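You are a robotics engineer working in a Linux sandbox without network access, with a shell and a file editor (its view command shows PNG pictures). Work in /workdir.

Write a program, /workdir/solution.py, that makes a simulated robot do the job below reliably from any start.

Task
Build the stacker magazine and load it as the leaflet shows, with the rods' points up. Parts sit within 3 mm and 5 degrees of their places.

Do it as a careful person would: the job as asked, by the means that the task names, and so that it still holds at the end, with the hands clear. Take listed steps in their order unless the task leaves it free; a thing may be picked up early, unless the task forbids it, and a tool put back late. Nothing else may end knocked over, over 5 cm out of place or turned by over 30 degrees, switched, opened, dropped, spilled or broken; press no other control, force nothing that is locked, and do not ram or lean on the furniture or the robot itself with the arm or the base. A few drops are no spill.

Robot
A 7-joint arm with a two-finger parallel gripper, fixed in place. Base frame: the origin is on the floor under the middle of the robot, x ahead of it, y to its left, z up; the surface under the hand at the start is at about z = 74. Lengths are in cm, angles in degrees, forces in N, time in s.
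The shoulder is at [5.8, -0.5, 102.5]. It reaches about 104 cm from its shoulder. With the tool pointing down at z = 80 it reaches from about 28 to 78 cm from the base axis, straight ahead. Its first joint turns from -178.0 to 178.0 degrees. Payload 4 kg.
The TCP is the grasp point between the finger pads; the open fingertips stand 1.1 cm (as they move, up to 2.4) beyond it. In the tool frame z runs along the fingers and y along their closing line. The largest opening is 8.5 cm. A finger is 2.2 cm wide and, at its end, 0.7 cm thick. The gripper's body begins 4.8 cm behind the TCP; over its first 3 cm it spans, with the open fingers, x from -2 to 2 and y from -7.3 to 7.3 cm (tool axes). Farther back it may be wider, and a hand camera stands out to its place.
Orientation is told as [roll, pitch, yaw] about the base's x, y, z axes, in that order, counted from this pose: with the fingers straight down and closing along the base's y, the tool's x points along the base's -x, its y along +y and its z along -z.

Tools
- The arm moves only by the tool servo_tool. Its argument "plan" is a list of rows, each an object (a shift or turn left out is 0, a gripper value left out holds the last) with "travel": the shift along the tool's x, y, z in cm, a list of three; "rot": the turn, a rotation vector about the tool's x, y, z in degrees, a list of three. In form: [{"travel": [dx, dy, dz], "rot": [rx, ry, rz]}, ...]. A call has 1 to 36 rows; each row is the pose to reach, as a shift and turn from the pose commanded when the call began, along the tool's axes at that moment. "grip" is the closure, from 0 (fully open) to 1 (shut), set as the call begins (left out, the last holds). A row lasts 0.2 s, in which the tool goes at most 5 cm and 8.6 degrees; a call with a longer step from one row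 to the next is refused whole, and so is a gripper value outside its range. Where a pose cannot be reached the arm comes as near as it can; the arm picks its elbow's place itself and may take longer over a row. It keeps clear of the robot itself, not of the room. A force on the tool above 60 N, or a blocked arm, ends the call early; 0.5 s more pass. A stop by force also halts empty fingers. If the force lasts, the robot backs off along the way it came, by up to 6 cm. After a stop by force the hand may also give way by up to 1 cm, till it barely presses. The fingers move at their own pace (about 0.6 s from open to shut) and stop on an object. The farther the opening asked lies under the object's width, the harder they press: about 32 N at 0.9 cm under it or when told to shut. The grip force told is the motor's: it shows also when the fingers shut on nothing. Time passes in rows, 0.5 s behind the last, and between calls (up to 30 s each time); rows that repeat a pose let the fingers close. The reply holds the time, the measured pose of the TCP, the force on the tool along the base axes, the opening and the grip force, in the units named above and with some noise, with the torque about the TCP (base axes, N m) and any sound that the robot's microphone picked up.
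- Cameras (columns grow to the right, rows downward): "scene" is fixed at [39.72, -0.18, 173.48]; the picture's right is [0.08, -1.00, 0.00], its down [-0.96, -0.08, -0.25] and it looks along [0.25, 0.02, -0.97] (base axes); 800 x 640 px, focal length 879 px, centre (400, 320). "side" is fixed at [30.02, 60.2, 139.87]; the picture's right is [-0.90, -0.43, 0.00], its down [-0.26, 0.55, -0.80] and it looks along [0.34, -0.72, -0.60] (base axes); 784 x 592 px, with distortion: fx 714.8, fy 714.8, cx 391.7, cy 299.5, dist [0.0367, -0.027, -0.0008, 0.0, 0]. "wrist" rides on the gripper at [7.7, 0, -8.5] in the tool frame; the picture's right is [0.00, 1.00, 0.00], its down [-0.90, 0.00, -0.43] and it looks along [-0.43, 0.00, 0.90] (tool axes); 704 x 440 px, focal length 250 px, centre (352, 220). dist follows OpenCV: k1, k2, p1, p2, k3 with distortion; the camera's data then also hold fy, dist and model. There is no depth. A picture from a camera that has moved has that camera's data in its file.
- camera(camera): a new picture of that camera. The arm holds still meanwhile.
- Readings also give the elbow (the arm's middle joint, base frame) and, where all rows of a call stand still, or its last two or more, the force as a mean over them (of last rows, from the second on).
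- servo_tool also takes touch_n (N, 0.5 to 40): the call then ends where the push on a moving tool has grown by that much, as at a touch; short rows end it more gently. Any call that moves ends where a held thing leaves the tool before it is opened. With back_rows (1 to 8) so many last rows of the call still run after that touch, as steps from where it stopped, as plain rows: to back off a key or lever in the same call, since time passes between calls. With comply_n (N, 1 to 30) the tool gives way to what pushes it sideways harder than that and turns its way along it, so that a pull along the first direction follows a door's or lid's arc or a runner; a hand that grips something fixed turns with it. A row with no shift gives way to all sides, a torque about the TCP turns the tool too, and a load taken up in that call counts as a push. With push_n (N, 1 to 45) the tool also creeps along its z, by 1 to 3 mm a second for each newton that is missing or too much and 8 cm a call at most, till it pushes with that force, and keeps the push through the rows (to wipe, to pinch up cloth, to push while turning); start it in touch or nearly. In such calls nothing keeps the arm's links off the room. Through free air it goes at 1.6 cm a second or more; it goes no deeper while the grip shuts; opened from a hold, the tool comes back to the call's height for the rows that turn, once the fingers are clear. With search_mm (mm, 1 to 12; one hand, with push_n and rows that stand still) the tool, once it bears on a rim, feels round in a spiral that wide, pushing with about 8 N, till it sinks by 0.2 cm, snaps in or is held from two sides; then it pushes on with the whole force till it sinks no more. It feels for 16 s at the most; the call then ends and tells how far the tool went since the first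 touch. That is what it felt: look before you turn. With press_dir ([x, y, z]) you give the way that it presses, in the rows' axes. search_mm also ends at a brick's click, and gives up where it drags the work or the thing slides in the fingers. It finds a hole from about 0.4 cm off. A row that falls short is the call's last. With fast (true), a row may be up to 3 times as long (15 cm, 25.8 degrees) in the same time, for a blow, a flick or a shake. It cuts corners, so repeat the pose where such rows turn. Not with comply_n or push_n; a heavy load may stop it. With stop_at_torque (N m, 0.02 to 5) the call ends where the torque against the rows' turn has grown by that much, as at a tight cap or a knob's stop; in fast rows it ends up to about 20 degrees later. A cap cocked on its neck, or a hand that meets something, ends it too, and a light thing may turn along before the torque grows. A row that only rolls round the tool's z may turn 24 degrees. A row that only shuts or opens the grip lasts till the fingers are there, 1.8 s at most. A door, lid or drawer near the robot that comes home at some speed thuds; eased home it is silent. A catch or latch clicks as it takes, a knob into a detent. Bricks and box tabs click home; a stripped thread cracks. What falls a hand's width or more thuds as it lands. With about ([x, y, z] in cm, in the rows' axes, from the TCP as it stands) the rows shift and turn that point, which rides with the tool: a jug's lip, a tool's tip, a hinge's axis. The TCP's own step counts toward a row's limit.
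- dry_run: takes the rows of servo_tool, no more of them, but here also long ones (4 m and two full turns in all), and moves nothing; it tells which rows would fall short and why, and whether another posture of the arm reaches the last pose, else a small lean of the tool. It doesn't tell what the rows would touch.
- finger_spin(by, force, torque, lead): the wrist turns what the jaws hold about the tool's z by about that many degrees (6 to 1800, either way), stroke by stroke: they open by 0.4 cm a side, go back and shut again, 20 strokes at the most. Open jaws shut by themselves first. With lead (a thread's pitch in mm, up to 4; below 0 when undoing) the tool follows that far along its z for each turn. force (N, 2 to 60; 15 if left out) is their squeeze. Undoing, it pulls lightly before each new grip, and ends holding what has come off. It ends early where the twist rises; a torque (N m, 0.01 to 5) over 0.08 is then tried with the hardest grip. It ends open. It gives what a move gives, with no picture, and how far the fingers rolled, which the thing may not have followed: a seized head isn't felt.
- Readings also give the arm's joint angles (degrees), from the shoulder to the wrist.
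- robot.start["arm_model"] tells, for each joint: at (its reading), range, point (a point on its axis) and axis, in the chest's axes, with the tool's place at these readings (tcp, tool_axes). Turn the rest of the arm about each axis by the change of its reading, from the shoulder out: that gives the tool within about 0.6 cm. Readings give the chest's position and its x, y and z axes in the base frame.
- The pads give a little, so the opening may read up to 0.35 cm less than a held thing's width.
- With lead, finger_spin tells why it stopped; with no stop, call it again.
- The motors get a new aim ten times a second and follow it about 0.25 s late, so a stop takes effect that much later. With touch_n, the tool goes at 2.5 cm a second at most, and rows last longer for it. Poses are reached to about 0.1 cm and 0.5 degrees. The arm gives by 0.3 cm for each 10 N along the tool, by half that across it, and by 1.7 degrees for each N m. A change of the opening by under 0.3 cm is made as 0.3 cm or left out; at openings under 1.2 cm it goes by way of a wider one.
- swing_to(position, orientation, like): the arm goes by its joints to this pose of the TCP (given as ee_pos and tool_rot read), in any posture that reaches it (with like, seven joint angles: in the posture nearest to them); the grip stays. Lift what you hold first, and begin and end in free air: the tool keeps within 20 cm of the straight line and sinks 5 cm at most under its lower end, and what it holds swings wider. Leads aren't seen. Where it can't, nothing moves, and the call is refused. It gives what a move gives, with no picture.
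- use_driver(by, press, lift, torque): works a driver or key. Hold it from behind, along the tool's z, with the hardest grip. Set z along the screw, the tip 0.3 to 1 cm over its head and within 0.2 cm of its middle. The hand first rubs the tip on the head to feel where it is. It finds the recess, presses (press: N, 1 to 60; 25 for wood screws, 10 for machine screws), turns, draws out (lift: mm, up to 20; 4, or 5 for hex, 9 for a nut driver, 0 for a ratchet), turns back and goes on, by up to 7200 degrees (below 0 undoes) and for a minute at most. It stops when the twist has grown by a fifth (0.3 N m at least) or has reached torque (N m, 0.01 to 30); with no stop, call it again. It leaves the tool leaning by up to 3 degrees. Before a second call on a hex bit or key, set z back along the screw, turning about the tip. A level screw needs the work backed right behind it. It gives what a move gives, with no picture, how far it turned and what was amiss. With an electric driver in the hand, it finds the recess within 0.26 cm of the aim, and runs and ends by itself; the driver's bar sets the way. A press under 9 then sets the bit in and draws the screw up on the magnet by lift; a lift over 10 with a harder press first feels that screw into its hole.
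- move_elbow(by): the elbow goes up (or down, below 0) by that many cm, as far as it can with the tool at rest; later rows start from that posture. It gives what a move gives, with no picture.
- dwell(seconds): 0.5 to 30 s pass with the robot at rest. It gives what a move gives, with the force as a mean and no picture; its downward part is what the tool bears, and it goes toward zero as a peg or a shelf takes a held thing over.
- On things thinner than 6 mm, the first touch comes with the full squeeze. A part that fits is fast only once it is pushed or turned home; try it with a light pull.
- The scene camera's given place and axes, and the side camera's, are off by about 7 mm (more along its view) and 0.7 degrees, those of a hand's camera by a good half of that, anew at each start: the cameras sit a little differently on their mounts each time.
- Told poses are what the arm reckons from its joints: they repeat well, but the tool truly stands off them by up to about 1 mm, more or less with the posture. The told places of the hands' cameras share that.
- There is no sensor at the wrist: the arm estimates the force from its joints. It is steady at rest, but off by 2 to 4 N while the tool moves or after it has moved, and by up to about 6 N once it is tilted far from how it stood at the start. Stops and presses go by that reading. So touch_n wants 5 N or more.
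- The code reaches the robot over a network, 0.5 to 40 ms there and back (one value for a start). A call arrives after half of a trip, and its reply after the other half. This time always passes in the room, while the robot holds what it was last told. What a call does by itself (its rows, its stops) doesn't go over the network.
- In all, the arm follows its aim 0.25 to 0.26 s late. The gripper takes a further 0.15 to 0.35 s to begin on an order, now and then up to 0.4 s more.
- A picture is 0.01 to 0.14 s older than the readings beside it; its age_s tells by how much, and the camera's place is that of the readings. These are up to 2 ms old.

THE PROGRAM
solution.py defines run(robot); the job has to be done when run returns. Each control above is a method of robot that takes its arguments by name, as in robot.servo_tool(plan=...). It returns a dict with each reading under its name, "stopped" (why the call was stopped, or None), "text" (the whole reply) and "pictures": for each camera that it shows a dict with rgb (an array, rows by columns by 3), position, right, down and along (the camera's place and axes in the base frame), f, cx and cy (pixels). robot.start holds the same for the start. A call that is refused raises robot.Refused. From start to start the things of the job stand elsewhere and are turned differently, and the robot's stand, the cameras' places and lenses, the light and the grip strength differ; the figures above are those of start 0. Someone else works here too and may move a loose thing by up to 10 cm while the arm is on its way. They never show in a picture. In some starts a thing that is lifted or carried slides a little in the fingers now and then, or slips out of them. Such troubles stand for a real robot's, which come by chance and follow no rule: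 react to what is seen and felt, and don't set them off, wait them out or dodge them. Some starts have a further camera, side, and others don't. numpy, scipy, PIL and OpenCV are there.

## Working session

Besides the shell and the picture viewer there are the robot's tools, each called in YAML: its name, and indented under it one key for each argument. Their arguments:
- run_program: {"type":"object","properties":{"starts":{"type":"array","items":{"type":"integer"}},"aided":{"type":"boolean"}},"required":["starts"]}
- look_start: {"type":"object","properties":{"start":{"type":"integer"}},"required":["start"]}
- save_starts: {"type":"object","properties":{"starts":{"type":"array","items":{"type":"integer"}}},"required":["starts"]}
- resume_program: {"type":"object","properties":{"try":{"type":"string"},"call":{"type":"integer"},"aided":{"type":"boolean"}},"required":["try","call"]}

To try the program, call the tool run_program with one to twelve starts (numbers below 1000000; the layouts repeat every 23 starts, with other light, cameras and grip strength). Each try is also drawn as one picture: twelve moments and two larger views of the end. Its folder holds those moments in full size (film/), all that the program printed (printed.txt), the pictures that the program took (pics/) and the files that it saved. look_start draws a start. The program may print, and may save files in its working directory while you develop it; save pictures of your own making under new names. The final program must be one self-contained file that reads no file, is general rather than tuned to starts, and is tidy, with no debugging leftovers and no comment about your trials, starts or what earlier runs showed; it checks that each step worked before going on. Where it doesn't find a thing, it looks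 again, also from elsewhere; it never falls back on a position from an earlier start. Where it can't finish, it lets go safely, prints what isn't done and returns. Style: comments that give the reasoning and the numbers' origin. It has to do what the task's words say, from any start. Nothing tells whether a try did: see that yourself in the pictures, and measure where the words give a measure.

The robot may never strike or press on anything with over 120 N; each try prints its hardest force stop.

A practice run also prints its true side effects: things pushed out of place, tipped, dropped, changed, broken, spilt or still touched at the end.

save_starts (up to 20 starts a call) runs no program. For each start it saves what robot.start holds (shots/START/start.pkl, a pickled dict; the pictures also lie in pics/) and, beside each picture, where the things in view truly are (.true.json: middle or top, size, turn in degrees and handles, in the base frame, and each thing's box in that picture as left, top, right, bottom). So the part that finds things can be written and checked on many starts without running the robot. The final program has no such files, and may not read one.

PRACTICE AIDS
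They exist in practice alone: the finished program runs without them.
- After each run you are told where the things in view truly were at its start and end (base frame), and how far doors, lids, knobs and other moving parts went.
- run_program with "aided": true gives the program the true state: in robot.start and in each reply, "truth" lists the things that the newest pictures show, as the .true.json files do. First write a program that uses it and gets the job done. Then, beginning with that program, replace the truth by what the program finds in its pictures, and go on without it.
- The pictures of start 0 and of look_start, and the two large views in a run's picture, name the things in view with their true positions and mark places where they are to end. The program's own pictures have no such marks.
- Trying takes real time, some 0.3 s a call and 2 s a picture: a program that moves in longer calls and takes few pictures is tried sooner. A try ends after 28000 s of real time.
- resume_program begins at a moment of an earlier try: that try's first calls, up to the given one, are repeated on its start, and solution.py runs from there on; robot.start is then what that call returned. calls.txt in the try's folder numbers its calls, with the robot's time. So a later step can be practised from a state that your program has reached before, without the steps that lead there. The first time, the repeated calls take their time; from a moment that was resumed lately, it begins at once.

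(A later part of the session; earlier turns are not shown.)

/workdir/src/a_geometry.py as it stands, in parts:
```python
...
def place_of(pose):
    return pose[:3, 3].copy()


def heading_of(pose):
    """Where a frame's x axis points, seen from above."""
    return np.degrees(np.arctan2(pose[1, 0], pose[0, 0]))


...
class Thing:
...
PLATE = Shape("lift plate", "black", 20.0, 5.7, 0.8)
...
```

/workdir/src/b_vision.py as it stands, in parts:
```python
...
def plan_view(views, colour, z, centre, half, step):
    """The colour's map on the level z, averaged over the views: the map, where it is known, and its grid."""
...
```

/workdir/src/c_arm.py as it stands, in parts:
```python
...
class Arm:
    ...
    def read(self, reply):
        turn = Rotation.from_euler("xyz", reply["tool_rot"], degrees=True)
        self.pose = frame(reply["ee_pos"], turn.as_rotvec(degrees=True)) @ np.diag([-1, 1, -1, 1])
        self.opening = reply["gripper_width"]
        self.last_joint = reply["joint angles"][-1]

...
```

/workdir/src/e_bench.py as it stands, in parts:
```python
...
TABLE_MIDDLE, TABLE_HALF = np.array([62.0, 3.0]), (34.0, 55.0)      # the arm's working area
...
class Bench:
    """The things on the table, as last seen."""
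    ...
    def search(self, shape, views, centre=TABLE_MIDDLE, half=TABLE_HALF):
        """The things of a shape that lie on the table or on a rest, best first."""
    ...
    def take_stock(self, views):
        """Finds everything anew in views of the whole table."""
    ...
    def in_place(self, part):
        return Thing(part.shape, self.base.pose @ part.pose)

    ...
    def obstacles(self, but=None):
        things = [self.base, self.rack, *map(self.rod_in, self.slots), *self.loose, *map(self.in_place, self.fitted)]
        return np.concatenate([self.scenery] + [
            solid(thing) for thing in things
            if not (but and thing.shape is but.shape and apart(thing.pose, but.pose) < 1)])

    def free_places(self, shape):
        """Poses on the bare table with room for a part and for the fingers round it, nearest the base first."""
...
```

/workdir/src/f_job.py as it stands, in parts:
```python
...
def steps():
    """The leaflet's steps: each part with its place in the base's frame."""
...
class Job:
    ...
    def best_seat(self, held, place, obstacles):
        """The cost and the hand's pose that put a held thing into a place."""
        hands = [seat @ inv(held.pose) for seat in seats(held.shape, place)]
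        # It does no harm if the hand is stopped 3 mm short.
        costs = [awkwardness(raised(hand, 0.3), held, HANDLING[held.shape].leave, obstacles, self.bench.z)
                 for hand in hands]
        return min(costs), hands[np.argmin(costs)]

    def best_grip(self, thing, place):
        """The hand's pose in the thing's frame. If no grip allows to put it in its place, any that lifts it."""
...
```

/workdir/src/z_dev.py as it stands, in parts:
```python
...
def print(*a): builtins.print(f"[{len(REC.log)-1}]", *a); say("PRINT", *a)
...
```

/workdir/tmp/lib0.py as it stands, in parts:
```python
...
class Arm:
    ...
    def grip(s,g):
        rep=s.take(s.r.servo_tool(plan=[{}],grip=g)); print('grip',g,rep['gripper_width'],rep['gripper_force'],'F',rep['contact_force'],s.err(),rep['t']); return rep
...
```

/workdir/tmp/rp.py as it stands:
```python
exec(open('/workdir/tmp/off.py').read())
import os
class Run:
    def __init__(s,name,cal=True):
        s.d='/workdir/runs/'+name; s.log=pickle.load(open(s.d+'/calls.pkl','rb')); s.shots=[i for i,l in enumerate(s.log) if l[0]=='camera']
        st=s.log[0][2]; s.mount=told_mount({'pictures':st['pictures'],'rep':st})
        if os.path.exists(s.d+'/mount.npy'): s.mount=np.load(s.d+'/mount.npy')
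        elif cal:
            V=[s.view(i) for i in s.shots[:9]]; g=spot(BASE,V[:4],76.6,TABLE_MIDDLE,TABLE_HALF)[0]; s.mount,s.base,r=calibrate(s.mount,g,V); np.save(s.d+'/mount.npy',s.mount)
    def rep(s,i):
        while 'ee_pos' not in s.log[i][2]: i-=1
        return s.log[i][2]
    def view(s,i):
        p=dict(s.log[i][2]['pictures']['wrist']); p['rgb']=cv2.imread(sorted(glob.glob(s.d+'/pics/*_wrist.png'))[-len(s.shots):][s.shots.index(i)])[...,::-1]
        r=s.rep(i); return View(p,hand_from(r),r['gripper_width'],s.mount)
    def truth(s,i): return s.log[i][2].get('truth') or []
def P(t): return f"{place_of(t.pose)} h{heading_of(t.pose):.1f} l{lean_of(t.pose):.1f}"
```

View /workdir/tmp/a.png

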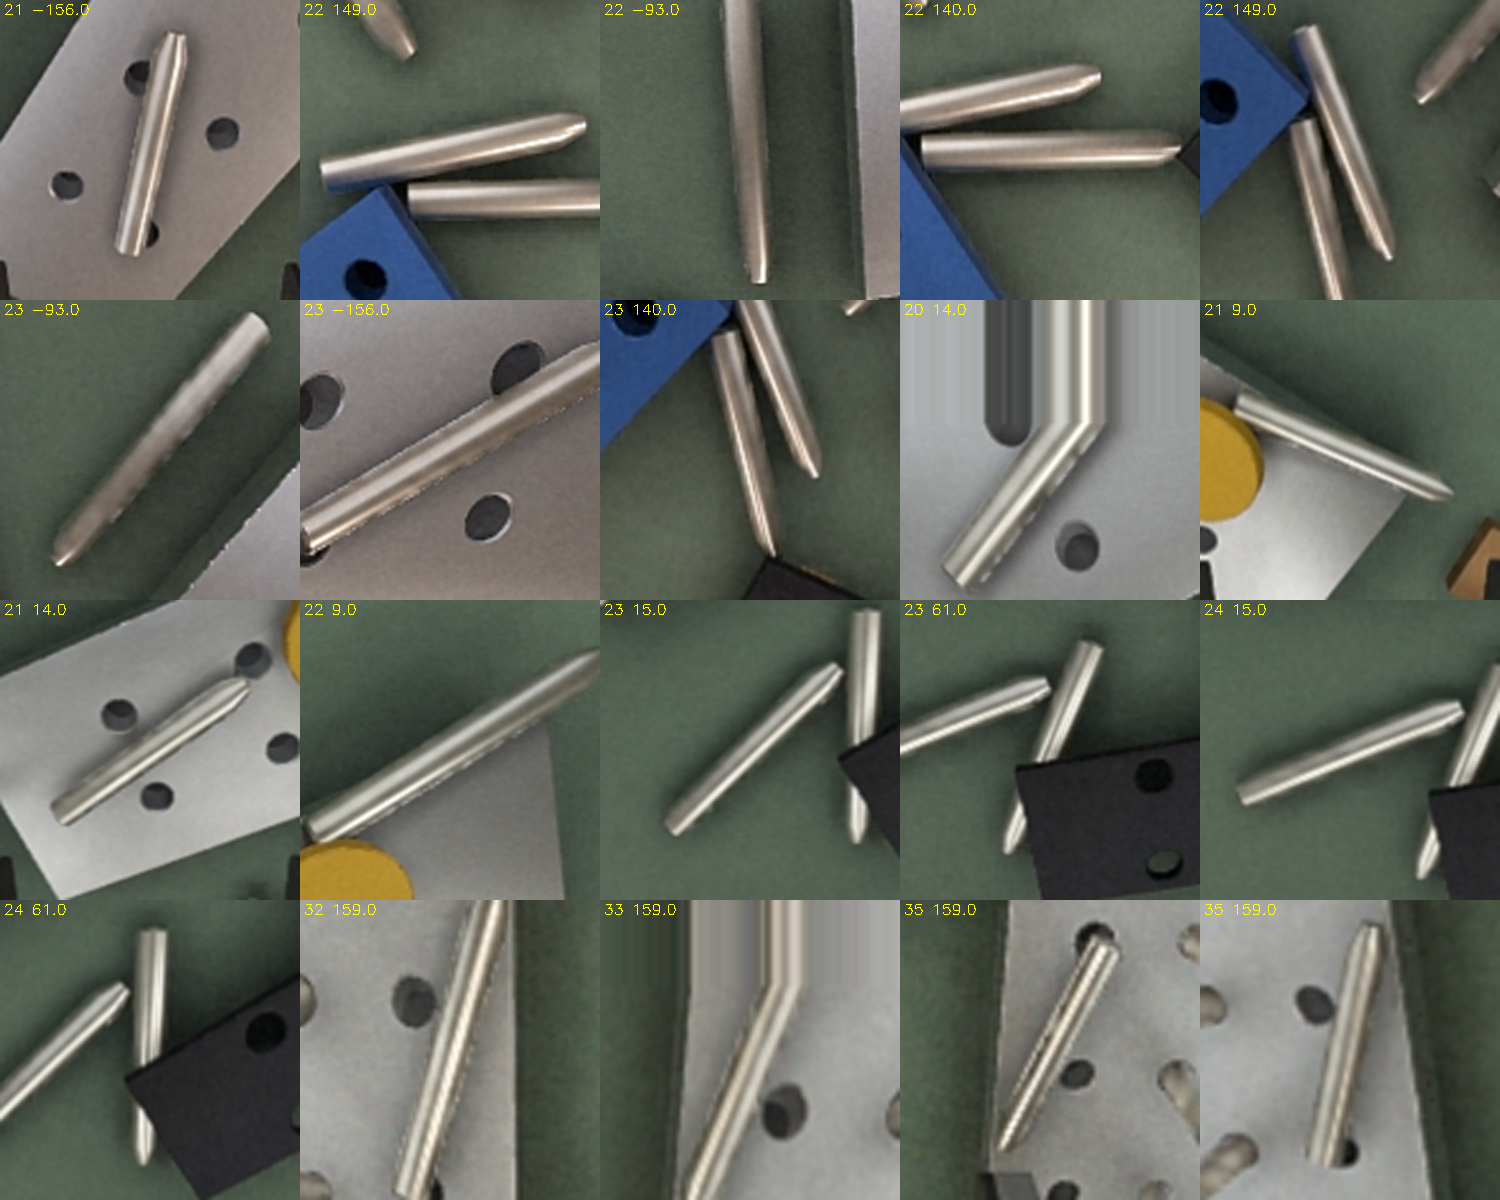

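```bash
cd /workdir && python - <<'E'
import re,glob,numpy as np,collections
def vec(s): return np.array([float(x) for x in s.replace(',',' ').split()])
for d in sorted(glob.glob('runs/01[023]_*')):
    out=[];grip=None
    for l in open(d+'/log.txt'):
        m=re.search(r'best_grip +-> \[(.*?)\]h\S+l(\S+)',l)
        if m: grip=(vec(m[1]),float(m[2]))
        m=re.search(r'\[ *(\d+).*check_hold +-> \((.*?),.*held \[(.*?)\]h\S+l(\S+) mid \[(.*?)\] TRUE \[(.*?)\] y\S+ t(\d+)',l)
        if m:
            e=vec(m[5])-vec(m[6]); h=vec(m[3]); rod=h[2]<-.5
            dz=(e[2] if rod else e[2]+np.linalg.norm(h)-np.linalg.norm(grip[0]))
            if abs(dz)>.17 or int(m[7])>2: out.append(f"[{m[1]}]{'rod' if rod else 'flat'} dz{dz:.2f} t{m[7]} p{grip[1]:.0f}")
    print(d,out)
E
```

```text
runs/010_start1 ['[280]flat dz-0.28 t2 p0', '[287]flat dz-0.21 t1 p0', '[294]flat dz-0.17 t0 p0', '[324]flat dz-0.19 t3 p0', '[331]flat dz-0.24 t0 p0', '[382]flat dz-0.22 t0 p0']
runs/010_start10 []
runs/010_start11 ['[34]rod dz-0.19 t0 p0', '[66]rod dz-0.21 t0 p0', '[98]rod dz-0.23 t1 p0', '[132]flat dz-0.28 t1 p0', '[149]flat dz-0.24 t0 p0', '[219]flat dz-0.40 t1 p0', '[226]flat dz-0.38 t1 p0', '[233]flat dz-0.39 t1 p0', '[263]flat dz-0.19 t0 p0', '[270]flat dz-0.24 t1 p0', '[277]flat dz-0.31 t0 p0', '[307]flat dz-0.22 t0 p0', '[321]flat dz-0.23 t1 p0', '[351]flat dz-0.27 t0 p0', '[358]flat dz-0.27 t0 p0', '[365]flat dz-0.30 t1 p0', '[395]flat dz-0.19 t0 p0', '[402]flat dz-0.24 t1 p0', '[409]flat dz-0.29 t1 p0']
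runs/010_start15 ['[66]rod dz-0.17 t0 p0', '[115]rod dz-0.17 t0 p0']
runs/010_start21 []
runs/010_start3 []
runs/012_start210 ['[359]flat dz-0.35 t8 p30']
runs/012_start214 ['[162]flat dz0.06 t4 p0']
runs/012_start217 ['[175]flat dz-0.19 t3 p0', '[193]flat dz-0.28 t2 p0']
runs/012_start222 []
runs/012_start223 ['[156]flat dz-0.19 t0 p0', '[174]flat dz-0.43 t2 p0', '[192]flat dz-0.24 t2 p0', '[233]flat dz-0.18 t1 p0', '[271]flat dz-0.35 t2 p20']
runs/012_start228 ['[177]flat dz-0.24 t2 p0', '[195]flat dz-0.19 t3 p0', '[213]flat dz-0.19 t0 p0']
runs/013_start10 ['[228]flat dz0.31 t1 p10']
runs/013_start15 []
runs/013_start210 []
runs/013_start213 []
runs/013_start215 ['[284]flat dz-0.23 t4 p30']
runs/013_start227 ['[140]rod dz0.20 t0 p0', '[145]rod dz0.17 t1 p0', '[150]rod dz0.19 t2 p0']
```

```bash
cd /workdir && tail -5 runs/013_start15/log.txt | cut -c1-200; cat > tmp/t2.py <<'E'
exec(open('tmp/rp.py').read())
R=Run('013_start15'); V=[R.view(i) for i in R.shots[:4]]; b=Bench(); b.z=73.97; b.take_stock(V); b.slots=[]; b.fitted=list(steps())[:6]
j=Job.__new__(Job); j.bench=b; th=[t for t in b.loose if t.shape is PLATE][0]; t=time.time()
g=j.best_grip(th,b.in_place(list(steps())[6]).pose); held=Thing(PLATE,inv(g)); b.loose=[t for t in b.loose if t is not th]
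pl=b.free_places(PLATE); print(len(pl)); ob=b.obstacles()
pl=[p for p in pl if 40<norm(p[:2,3])<68]; print(len(pl),[(place_of(p)[:2],round(heading_of(p)),round(j.best_seat(held,p,ob)[0],1)) for p in pl[:10]])
bare,_,grid=plan_view(V,'table',b.z,TABLE_MIDDLE,TABLE_HALF,1.0); im=cv2.cvtColor((bare*255).astype('u1'),cv2.COLOR_GRAY2BGR)
im[cKDTree(ob[:,:2]).query(grid[...,:2])[0]<1]=(0,0,255)
cv2.imwrite('tmp/a.png',cv2.resize(im.transpose(1,0,2)[::-1,::-1],None,fx=7,fy=7,interpolation=0))
E
python tmp/t2.py
```

```text
[148  252] refresh lift plate@[80.79 10.33 74.79]h-99l0.0 -> True sup 1.00 TRUE [80.8, 10.3, 74.4] y-99.0 t0
[150  256] refresh lift plate@[80.82 10.35 74.79]h-99l0.0 -> True sup 1.00 TRUE [80.8, 10.3, 74.4] y-99.0 t0
[150  256] refresh lift plate@[80.81 10.34 74.79]h-99l0.0 -> True sup 1.00 TRUE [80.8, 10.3, 74.4] y-99.0 t0
[155  263] PRINT Stopped: there is no room to put down the lift plate. Not fitted: lift plate, slug, slug, spacer disc, spacer disc, slug, slug.
[156  265] cpu 11.139331675000001
663
0 []
```

View /workdir/tmp/a.png

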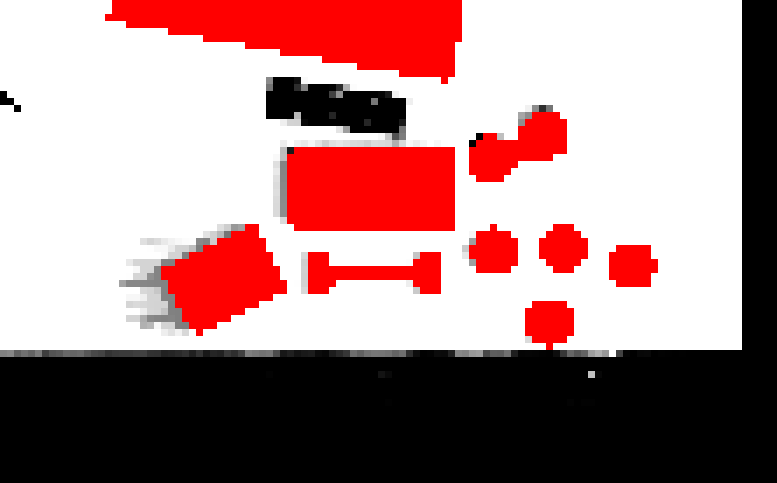

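```bash
cd /workdir && ls && wc -l src/*.py && cat build.sh && cat src/a_geometry.py src/b_vision.py
```

```text
__pycache__
build.sh
pics
runs
shots
solution.py
src
start0
tmp
  228 src/a_geometry.py
  259 src/b_vision.py
  118 src/c_arm.py
   70 src/d_planning.py
  120 src/e_bench.py
  317 src/f_job.py
   70 src/z_dev.py
 1182 total
#!/bin/sh
cd /workdir; cat src/[a-f]_*.py > solution.py; [ "$1" = dev ] && cat src/z_dev.py >> solution.py; python -m py_compile solution.py && wc -l solution.py
"""Builds the stacker magazine and loads it, in the leaflet's order.

Six rods go into the base, points up; the lift plate goes down over them; then each of the two
pockets between the rods gets a slug, a spacer disc and a second slug.

Everything is measured with the wrist camera, whose mount is first calibrated on the base. Each
part is looked at again just before it is gripped, once more in the fingers just before it is put
down, and a last time after it is let go. Lengths are in cm, angles in degrees, forces in N.
"""
from dataclasses import dataclass, replace
from itertools import count, cycle, product

import cv2
import numpy as np
from numpy.linalg import inv, norm
from scipy.ndimage import map_coordinates
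from scipy.optimize import least_squares
from scipy.spatial import cKDTree
from scipy.spatial.transform import Rotation

# --------------------------------------------------------------------------------------------
# Frames (4 x 4 matrices)
# --------------------------------------------------------------------------------------------

UP = np.array([0.0, 0.0, 1.0])


def frame(position=(0, 0, 0), turn=(0, 0, 0)):
    """The frame at a position, turned by a rotation vector."""
    pose = np.eye(4)
    pose[:3, :3] = Rotation.from_rotvec(turn, degrees=True).as_matrix()
    pose[:3, 3] = position
    return pose


def turn_of(pose):
    return Rotation.from_matrix(pose[:3, :3]).as_rotvec(degrees=True)


def place_of(pose):
    return pose[:3, 3].copy()


def heading_of(pose):
    """Where a frame's x axis points, seen from above."""
    return np.degrees(np.arctan2(pose[1, 0], pose[0, 0]))


def lean_of(pose):
    """The angle between a frame's z axis and the vertical."""
    return np.degrees(np.arccos(min(1.0, abs(pose[2, 2]))))


def raised(pose, by):
    return frame(by * UP) @ pose


def at_height(pose, z):
    return raised(pose, z - pose[2, 3])


def placed(pose, position):
    return frame(position - place_of(pose)) @ pose


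def turned_like(pose, other):
    """The pose, or the same turned by half a circle, whichever is nearer to the other."""
    return pose if pose[:3, 0] @ other[:3, 0] >= 0 else pose @ frame(turn=180 * UP)


def carry(pose, points):
    return np.asarray(points, float) @ pose[:3, :3].T + pose[:3, 3]


def apart(a, b):
    """The level distance between two frames."""
    return norm(a[:2, 3] - b[:2, 3])


def wrapped(angle):
    return (angle + 180) % 360 - 180


# --------------------------------------------------------------------------------------------
# The parts
# --------------------------------------------------------------------------------------------

@dataclass(frozen=True)
class Shape:
    """An upright block or cylinder. Its frame lies in the middle of its top, x along its length."""
    name: str
    colour: str
    length: float
    width: float
    height: float
    round: bool = False
    shiny: bool = False     # shiny sides mirror the table, so that only the top's rim shows

    def rim(self):
        """Points round the top's rim, and their outward normals."""
        if self.round:
            angle = np.arange(0, 2 * np.pi, np.pi / 24)
            normals = np.c_[np.cos(angle), np.sin(angle), 0 * angle]
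            return normals * self.width / 2, normals
        points, normals = [], []
        a, b = self.length / 2, self.width / 2
        for side in (-1, 1):
            for x in np.linspace(0.4 - a, a - 0.4, 30):
                points.append((x, side * b, 0))
                normals.append((0, side, 0))
            for y in np.linspace(0.4 - b, b - 0.4, 16):
                points.append((side * a, y, 0))
                normals.append((side, 0, 0))
        return np.array(points, float), np.array(normals, float)

    def top(self):
        """Points all over the top, 5 mm apart at most."""
        x, y = (np.linspace(-size / 2, size / 2, int(size / 0.5) + 2) for size in (self.length, self.width))
        points = np.array(list(product(x, y, [0.0])))
        return points[norm(points, axis=1) <= self.width / 2] if self.round else points

    def hull(self):
        """Points round the top and round the underside."""
        points = self.rim()[0]
        if not self.round:
            points = corners([((-self.length / 2, self.length / 2), (-self.width / 2, self.width / 2), (0.0,))])
        return np.r_[points, points - self.height * UP]


@dataclass
class Thing:
    shape: Shape
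    pose: np.ndarray


# Sizes as measured on the parts.
BASE = Shape("base", "steel", 22.0, 9.6, 2.6, shiny=True)
RACK = Shape("rod block", "blue", 13.2, 8.8, 3.0)
PLATE = Shape("lift plate", "black", 20.0, 5.7, 0.8)
SLUG = Shape("slug", "steel", 5.0, 5.0, 2.0, round=True, shiny=True)
DISC = Shape("spacer disc", "orange", 5.0, 5.0, 0.8, round=True)
ROD = Shape("rod", "steel", 1.2, 1.2, 8.6, round=True, shiny=True)
ROD_TIP = Shape("rod's tip", "bright", 0.64, 0.64, 0.0, round=True, shiny=True)
LEAFLET = Shape("leaflet", "paper", 42.0, 4.0, 0.0)     # the strip along its foot

TABLE_Z = 74.0
REST_HEIGHT = 1.2           # the wooden rests under the discs and the plate
LEAFLET_SLOPE = 62.0
BASE_HOLES = [(x, y) for x in (-5.2, 0.0, 5.2) for y in (-1.8, 1.8)]
BASE_HOLE_RADIUS, BASE_HOLE_DEPTH, BASE_HOLE_CHAMFER = 0.63, 1.8, 0.07
RACK_HOLES = [(x, y) for x in (-4.6, 0.0, 4.6) for y in (-2.4, 2.4)]
RACK_HOLE_DEPTH = 2.4
POCKETS = (-2.6, 2.6)       # midway between the pairs of rods

# --------------------------------------------------------------------------------------------
# The arm and the hand
# --------------------------------------------------------------------------------------------

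SHOULDER = np.array([6.0, 0.0, 102.5])      # from the arm model, as is the next line
WRIST_TO_TCP = 30.95
REACH = 72.3                # shoulder to wrist with the elbow still bent by 20 degrees
NEAREST = 24.0              # and with the elbow folded as far as it goes, plus 2 cm
MOST_TWIST = 140.0          # the last joint turns by 175 degrees; the elbow's swing takes the rest
FULL_OPENING = 8.5
HAND_DOWN = np.diag([1.0, -1.0, -1.0, 1.0])
CAMERA_BLOCK = ((2.0, 10.0), (-3.0, 3.0), (-12.0, -7.3))
WRIST_BLOCK = ((-4.5, 4.5), (-4.5, 4.5), (-WRIST_TO_TCP, -9.0))


def hand_at(position, heading, pitch=0.0):
    """The hand pointing down with its camera towards heading; pitch swings the tips that way."""
    return frame(position, heading * UP) @ HAND_DOWN @ frame(turn=(0, pitch, 0))


def wrist_of(hand):
    """Where the wrist is for this pose of the hand, seen from the shoulder."""
    return carry(hand, (0, 0, -WRIST_TO_TCP)) - SHOULDER


def bearing_of(hand):
    x, y, _ = wrist_of(hand)
    return np.degrees(np.arctan2(y, x))


def twist_of(hand):
    """The hand's heading against the arm's bearing, which is about the last joint's angle."""
    return wrapped(heading_of(hand) - bearing_of(hand))


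def in_reach(hand):
    return NEAREST <= norm(wrist_of(hand)) <= REACH and abs(twist_of(hand)) <= MOST_TWIST


def within_reach(hand):
    """The pose, drawn in towards the shoulder as far as it has to be."""
    x, y, z = wrist_of(hand)
    excess = max(0.0, 1 - np.sqrt((REACH - 0.5) ** 2 - z ** 2) / np.hypot(x, y))
    return frame((-excess * x, -excess * y, 0)) @ hand


def hand_over(point, heading=None):
    """The hand at a point, heading outwards unless told otherwise, and as upright as its reach allows."""
    outwards = np.degrees(np.arctan2(point[1], point[0] - SHOULDER[0]))
    hands = [hand_at(point, outwards if heading is None else heading, pitch) for pitch in range(0, 50, 10)]
    return next((hand for hand in hands if in_reach(at_height(hand, max(point[2], 90)))), within_reach(hands[0]))


def fingertip(opening):
    """How far the tips stand beyond the TCP: they swing on 5.7 cm links, 1.1 cm when wide open."""
    return np.sqrt(5.715 ** 2 - (opening / 2 - 0.5) ** 2) - 3.21


def hand_blocks(opening):
    """The fingers, their links and the palm as blocks (x, y and z ranges in the tool's frame)."""
    pad, tip = opening / 2, fingertip(opening)
    blocks = [((-2.0, 2.0), (-7.3, 7.3), (-9.0, -4.8))]
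    for side in (-1, 1):
        for half_width, inner, outer, start, end in ((1.1, 0.0, 0.75, 0.0, 1.2),
                                                     (1.1, 0.0, 1.45, 1.2, 3.9),
                                                     (1.9, 0.1, 3.1, 3.9, 7.5)):
            blocks.append(((-half_width, half_width), (side * (pad + inner), side * (pad + outer)),
                           (tip - end, tip - start)))
    return blocks



def corners(blocks):
    return np.array([corner for block in blocks for corner in product(*block)])

# --------------------------------------------------------------------------------------------
# Seeing
# --------------------------------------------------------------------------------------------

def ramp(value, zero, one):
    return np.clip((value - zero) / (one - zero), 0, 1)


def colour_maps(rgb, clear):
    """How well each pixel fits each colour, from 0 to 1.

    Colours are log ratios to the table's green, which takes out exposure and colour cast. Against
    it, grey is 0.14 less green; warmth (red over blue) is -0.9 for the rod block, -0.1 for the
    plate, 0.04 for steel, 0.23 for the floor, 0.6 for wood and 1.3 for the discs; and the plate
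    is 0.9 darker.
    """
    red, green, blue = np.log(cv2.GaussianBlur(rgb, (0, 0), 0.9) + 4).transpose(2, 0, 1)
    light, grey, warm = green, (red + blue) / 2 - green, red - blue
    plain = clear & (abs(warm) < 0.3) & (light > 3.9)
    table = plain & (grey < np.percentile(grey[plain], 8) + 0.05)
    light, grey, warm = (v - np.median(v[table]) for v in (light, grey, warm))
    not_green = ramp(grey, 0.05, 0.10)
    neutral = ramp(warm, -0.35, -0.22) * ramp(warm, 0.21, 0.13)
    return {"table": ramp(abs(grey), 0.09, 0.05) * ramp(abs(warm), 0.2, 0.12),
            "steel": not_green * neutral * ramp(light, -0.8, -0.55),
            "black": not_green * neutral * ramp(light, -0.45, -0.65),
            "paper": not_green * ramp(light, -0.7, -0.4),
            "bright": ramp(light + 3 * np.minimum(grey, 0.14) - np.maximum(-warm - 0.1, 0), -0.4, 1.2),
            "blue": ramp(warm, -0.35, -0.55),
            "wood": ramp(warm, 0.33, 0.43) * ramp(warm, 0.95, 0.8) * ramp(grey, -0.06, 0.0),
            "orange": ramp(warm, 0.7, 0.95) * ramp(grey, 0.0, -0.08)}


class View:
    """A picture of the wrist camera; mount is the camera's frame in the hand's."""

    def __init__(self, picture, hand, opening, mount):
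        self.rgb = np.asarray(picture["rgb"], np.float32)
        self.focal = picture["f"]
        self.centre = np.array([picture["cx"], picture["cy"]]) - 0.5
        self.hand, self.camera = hand, hand @ mount
        self.clear = np.ones(self.rgb.shape[:2], np.float32)     # 0 where the table is hidden
        for block in hand_blocks(opening):
            self.hide(carry(hand, corners([block])))
        self.colours = colour_maps(self.rgb, self.clear > 0)
        self.smooth = cv2.GaussianBlur(self.rgb, (0, 0), 0.6)

    def hide(self, points):
        outline = cv2.convexHull(np.round(self.pixels(points)).astype(np.int32))
        cv2.fillConvexPoly(self.clear, outline, 0)
        cv2.polylines(self.clear, [outline], True, 0, 4)

    def pixels(self, points, camera=None):
        local = carry(inv(self.camera if camera is None else camera), points)
        return local[..., :2] / np.maximum(local[..., 2:], 0.1) * self.focal + self.centre

    @staticmethod
    def sample(image, pixels, order=1):
        return map_coordinates(image, [pixels[..., 1], pixels[..., 0]], order=order)

    def rim(self, thing):
        """The rim's points, their normals and their numbers.

        A matt side that faces the camera shows its upper or its lower edge, as the light falls,
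        so there each point is listed twice.
        """
        points, normals = thing.shape.rim()
        eye = carry(inv(thing.pose), place_of(self.camera))
        facing = np.flatnonzero((((eye - points) * normals).sum(axis=1) > 0) & (not thing.shape.shiny))
        numbers = np.r_[np.arange(len(points)), facing]
        return np.r_[points, points[facing] - thing.shape.height * UP], normals[numbers], numbers

    def edges(self, pose, points, normals, colour, window):
        """Seeks an edge across each rim point, within so many pixels, with the colour inside it.

        Gives the edge's pixels, the directions across it, which points are in view, and which of
        those have an edge.
        """
        middle = self.pixels(carry(pose, points))
        along = self.pixels(carry(pose, points + 0.01 * np.cross(UP, normals))) - middle
        across = along[:, ::-1] * (1, -1) / (norm(along, axis=1)[:, None] + 1e-9)
        outward = self.pixels(carry(pose, points + 0.01 * normals)) - middle
        across *= np.sign((outward * across).sum(axis=1))[:, None]
        steps = np.arange(-window - 0.5, window + 0.51, 0.25)
        line = middle[:, None] + steps[None, :, None] * across[:, None]
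        profile = np.stack([self.sample(self.smooth[..., c], line) for c in range(3)], axis=-1)
        rise = norm(profile[:, 4:] - profile[:, :-4], axis=-1)      # over one pixel
        line = line[:, 2:-2]
        inside = self.sample(self.colours[colour], line - 2.5 * across[:, None])
        outside = self.sample(self.colours[colour], line + 2.5 * across[:, None])
        weight = (0.15 + inside) * (1.5 - outside)
        peak = np.zeros_like(rise, bool)
        peak[:, 1:-1] = (rise[:, 1:-1] >= rise[:, :-2]) & (rise[:, 1:-1] > rise[:, 2:])
        rows, best = np.arange(len(points)), np.argmax(peak * rise * weight, axis=1)
        # The edge's middle is the centre of the rise within a pixel of its peak.
        share = np.maximum(rise - 0.6 * rise[rows, best][:, None], 0) + 1e-9
        share *= abs(np.arange(rise.shape[1]) - best[:, None]) <= 4
        found = (line * share[..., None]).sum(axis=1) / share.sum(axis=1)[:, None]
        visible = np.minimum(self.sample(self.clear, middle - 2 * across),
                             self.sample(self.clear, middle + 2 * across)) > 0.99
        good = visible & peak[rows, best] & (rise[rows, best] > 6) & (inside[rows, best] > 0.2)
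        return found, across, visible, good


def fit(thing, views, slack, error=0.3):
    """Moves a thing's rim onto the edges in the views. Gives the thing and its support.

    slack is how far it is expected to be off along and about its own axes (0 holds that one), and
    error how far off the rim may be at first. The support is the share of the rim in view that
    lies on an edge, taken for the worse of the thing's two directions: long sides alone don't
    tell where a block ends.
    """
    slack = np.array(slack, float)
    free = slack > 0

    def posed(values):
        change = np.zeros(6)
        change[free] = values
        return thing.pose @ frame(change[:3], change[3:])

    def misses(values):
        pose = posed(values)
        return np.concatenate([((view.pixels(carry(pose, points)) - found) * across).sum(axis=1)
                               for view, points, found, across in matches])

    facings = thing.shape.rim()[1][:, :2] ** 2
    values = np.zeros(free.sum())
    for share in (1.0, 0.6, 0.3, 0.0, 0.0):
        now, matches, matched, in_view = Thing(thing.shape, posed(values)), [], [], 0
        for index, view in enumerate(views):
            scale = view.focal / norm(place_of(now.pose) - place_of(view.camera))
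            points, normals, numbers = view.rim(now)
            found, across, visible, good = view.edges(now.pose, points, normals, thing.shape.colour,
                                                      np.ceil(2 + share * error * scale))
            matches.append((view, points[good], found[good], across[good]))
            matched += list(index * len(facings) + numbers[good])
            in_view += facings[np.unique(numbers[visible])].sum(axis=0)
        if len(matched) < 10:
            return thing, 0.0
        values = least_squares(lambda v: np.r_[misses(v), 0.3 * v / slack[free]], values,
                               loss="soft_l1" if share else "cauchy", f_scale=0.5, max_nfev=20).x
    hits = facings[np.unique(np.array(matched)[abs(misses(values)) < 0.9]) % len(facings)].sum(axis=0)
    return Thing(thing.shape, posed(values)), min(hits / np.maximum(in_view, 0.3 * facings.sum(axis=0)))


def recognise(guesses, views, error=0.5):
    """Fits a thing to the views, and gives it and its support.

    Height and lean show only faintly in the size and shape of a rim. So they are taken from the
    first guess, unless a later one, or leaving them free, fits clearly better.
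    """
    shape = guesses[0].shape
    turn = 0 if shape.round else 3
    tries = [(guess, (1, 1, 0, 0, 0, turn)) for guess in guesses]
    if shape not in (BASE, RACK):
        tries.append((guesses[-1], (1, 1, 0.7, 8, 8, turn)))
    best, most = guesses[0], 0.0
    for guess, slack in tries:
        if most < 0.87:
            found, support = fit(guess, views, slack, error)
            if support > most + 0.13:
                best, most = found, support
    return best, most


def plan_view(views, colour, z, centre, half, step):
    """The colour's map on the level z, averaged over the views: the map, where it is known, and its grid."""
    x, y = (c + np.arange(-h, h + step / 2, step) for c, h in zip(centre, np.broadcast_to(half, 2)))
    grid = np.stack([*np.meshgrid(x, y), np.full((len(y), len(x)), z)], axis=-1)
    total, weight = np.zeros((2, len(y), len(x)), np.float32)
    for view in views:
        pixels = view.pixels(grid)
        nearness = view.sample(view.clear, pixels) / norm(grid - place_of(view.camera), axis=-1) ** 2
        total += nearness * view.sample(view.colours[colour], pixels)
        weight += nearness
    return total / np.maximum(weight, 1e-9), (weight > 1e-9).astype(np.float32), grid


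def footprint(shape, heading, step, margin, size):
    """The shape's plan, grown by a margin, as a square filter that sums to its area in cells."""
    cells = np.arange(-size, size + 1) * step
    x, y = np.meshgrid(cells, cells)
    if shape.round:
        outside = np.hypot(x, y) - shape.width / 2
    else:
        cos, sin = np.cos(np.radians(heading)), np.sin(np.radians(heading))
        outside = np.maximum(abs(x * cos + y * sin) - shape.length / 2,
                             abs(y * cos - x * sin) - shape.width / 2)
    return ramp(outside - margin, step / 2, -step / 2).astype(np.float32)


def spot(shape, views, z, centre, half, least=0.45):
    """Rough places, best first, where the shape's colour fills its outline and not the band round it."""
    step, band = min(0.4, shape.width / 14), min(1.2, shape.width / 3)
    level, known, grid = plan_view(views, shape.colour, z, centre[:2],
                                   np.add(half, shape.length / 2 + band), step)
    size = int((np.hypot(shape.length, shape.width) / 2 + 1.5 * band) / step)

    def mean(kernel):
        seen, total = (cv2.filter2D(image, -1, kernel / kernel.sum(), borderType=cv2.BORDER_CONSTANT)
                       for image in (known, level * known))
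        return total / np.maximum(seen, 1e-3), seen

    headings = [0] if shape.round else range(-180, 0, 4)
    scores = []
    for heading in headings:
        inner = footprint(shape, heading, step, 0, size)
        inside, seen = mean(inner)
        around, _ = mean(footprint(shape, heading, step, band, size) - inner)
        scores.append((inside - around) * ramp(seen, 0.3, 0.7))
    score, heading = np.max(scores, axis=0), np.take(headings, np.argmax(scores, axis=0))
    score[(abs(grid[..., :2] - centre[:2]) > np.add(half, step)).any(axis=-1)] = 0
    things = []
    while score.max() > least and len(things) < 8:
        cell = np.unravel_index(score.argmax(), score.shape)
        things.append(Thing(shape, frame(grid[cell], heading[cell] * UP)))
        score[norm(grid - grid[cell], axis=-1) < 0.45 * (shape.length + shape.width)] = 0
    return things


def calibrate(mount, base, views, z_slack=0.15):
    """Refines the camera's mount and the base's pose together, from the base's rim and holes.

    Gives both, and the base's support. The views take the new mount.
    """
    points, normals = BASE.rim()
    circle = np.array([(np.cos(a), np.sin(a), 0) for a in np.arange(0, 6.28, np.pi / 6)])
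    holes = np.concatenate([(x, y, -BASE_HOLE_CHAMFER) + BASE_HOLE_RADIUS * circle for x, y in BASE_HOLES])
    points, normals = np.r_[points, holes], np.r_[normals, -np.tile(circle, (6, 1))]
    on_rim = np.arange(len(points)) < len(points) - len(holes)
    # The mount is good to 4 mm and 0.4 degrees. The last unknown is by how much blur makes a
    # bright face look larger, in pixels.
    slack = np.array([0.4, 0.4, 0.4, 0.5, 0.5, 0.5, 2, 2, z_slack, 5, 0.3])

    def unpack(v):
        v = v * slack
        return mount @ frame(v[:3], v[3:6]), base.pose @ frame(v[6:9], v[9] * UP)

    def misses(v):
        camera, pose = unpack(v)
        return np.concatenate([
            ((view.pixels(carry(pose, points[good]), view.hand @ camera) - found[good]) * across[good])
            .sum(axis=1) + v[10] * slack[10] for view, found, across, good in matches])

    values = np.zeros(len(slack))
    for window in (16, 10, 6, 3, 2, 2):
        camera, pose = unpack(values)
        matches = []
        for view in views:
            view.camera = view.hand @ camera
            found, across, _, good = view.edges(pose, points, normals, "steel", window)
            matches.append((view, found, across, good & (on_rim | (window <= 3))))
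        values = least_squares(lambda v: np.r_[misses(v), 0.5 * v], values, loss="soft_l1", f_scale=0.4).x
    camera, pose = unpack(values)
    for view in views:
        view.camera = view.hand @ camera
    return camera, Thing(BASE, pose), fit(Thing(BASE, pose), views, (1, 1, 0, 0, 0, 1), 0.1)[1]
```

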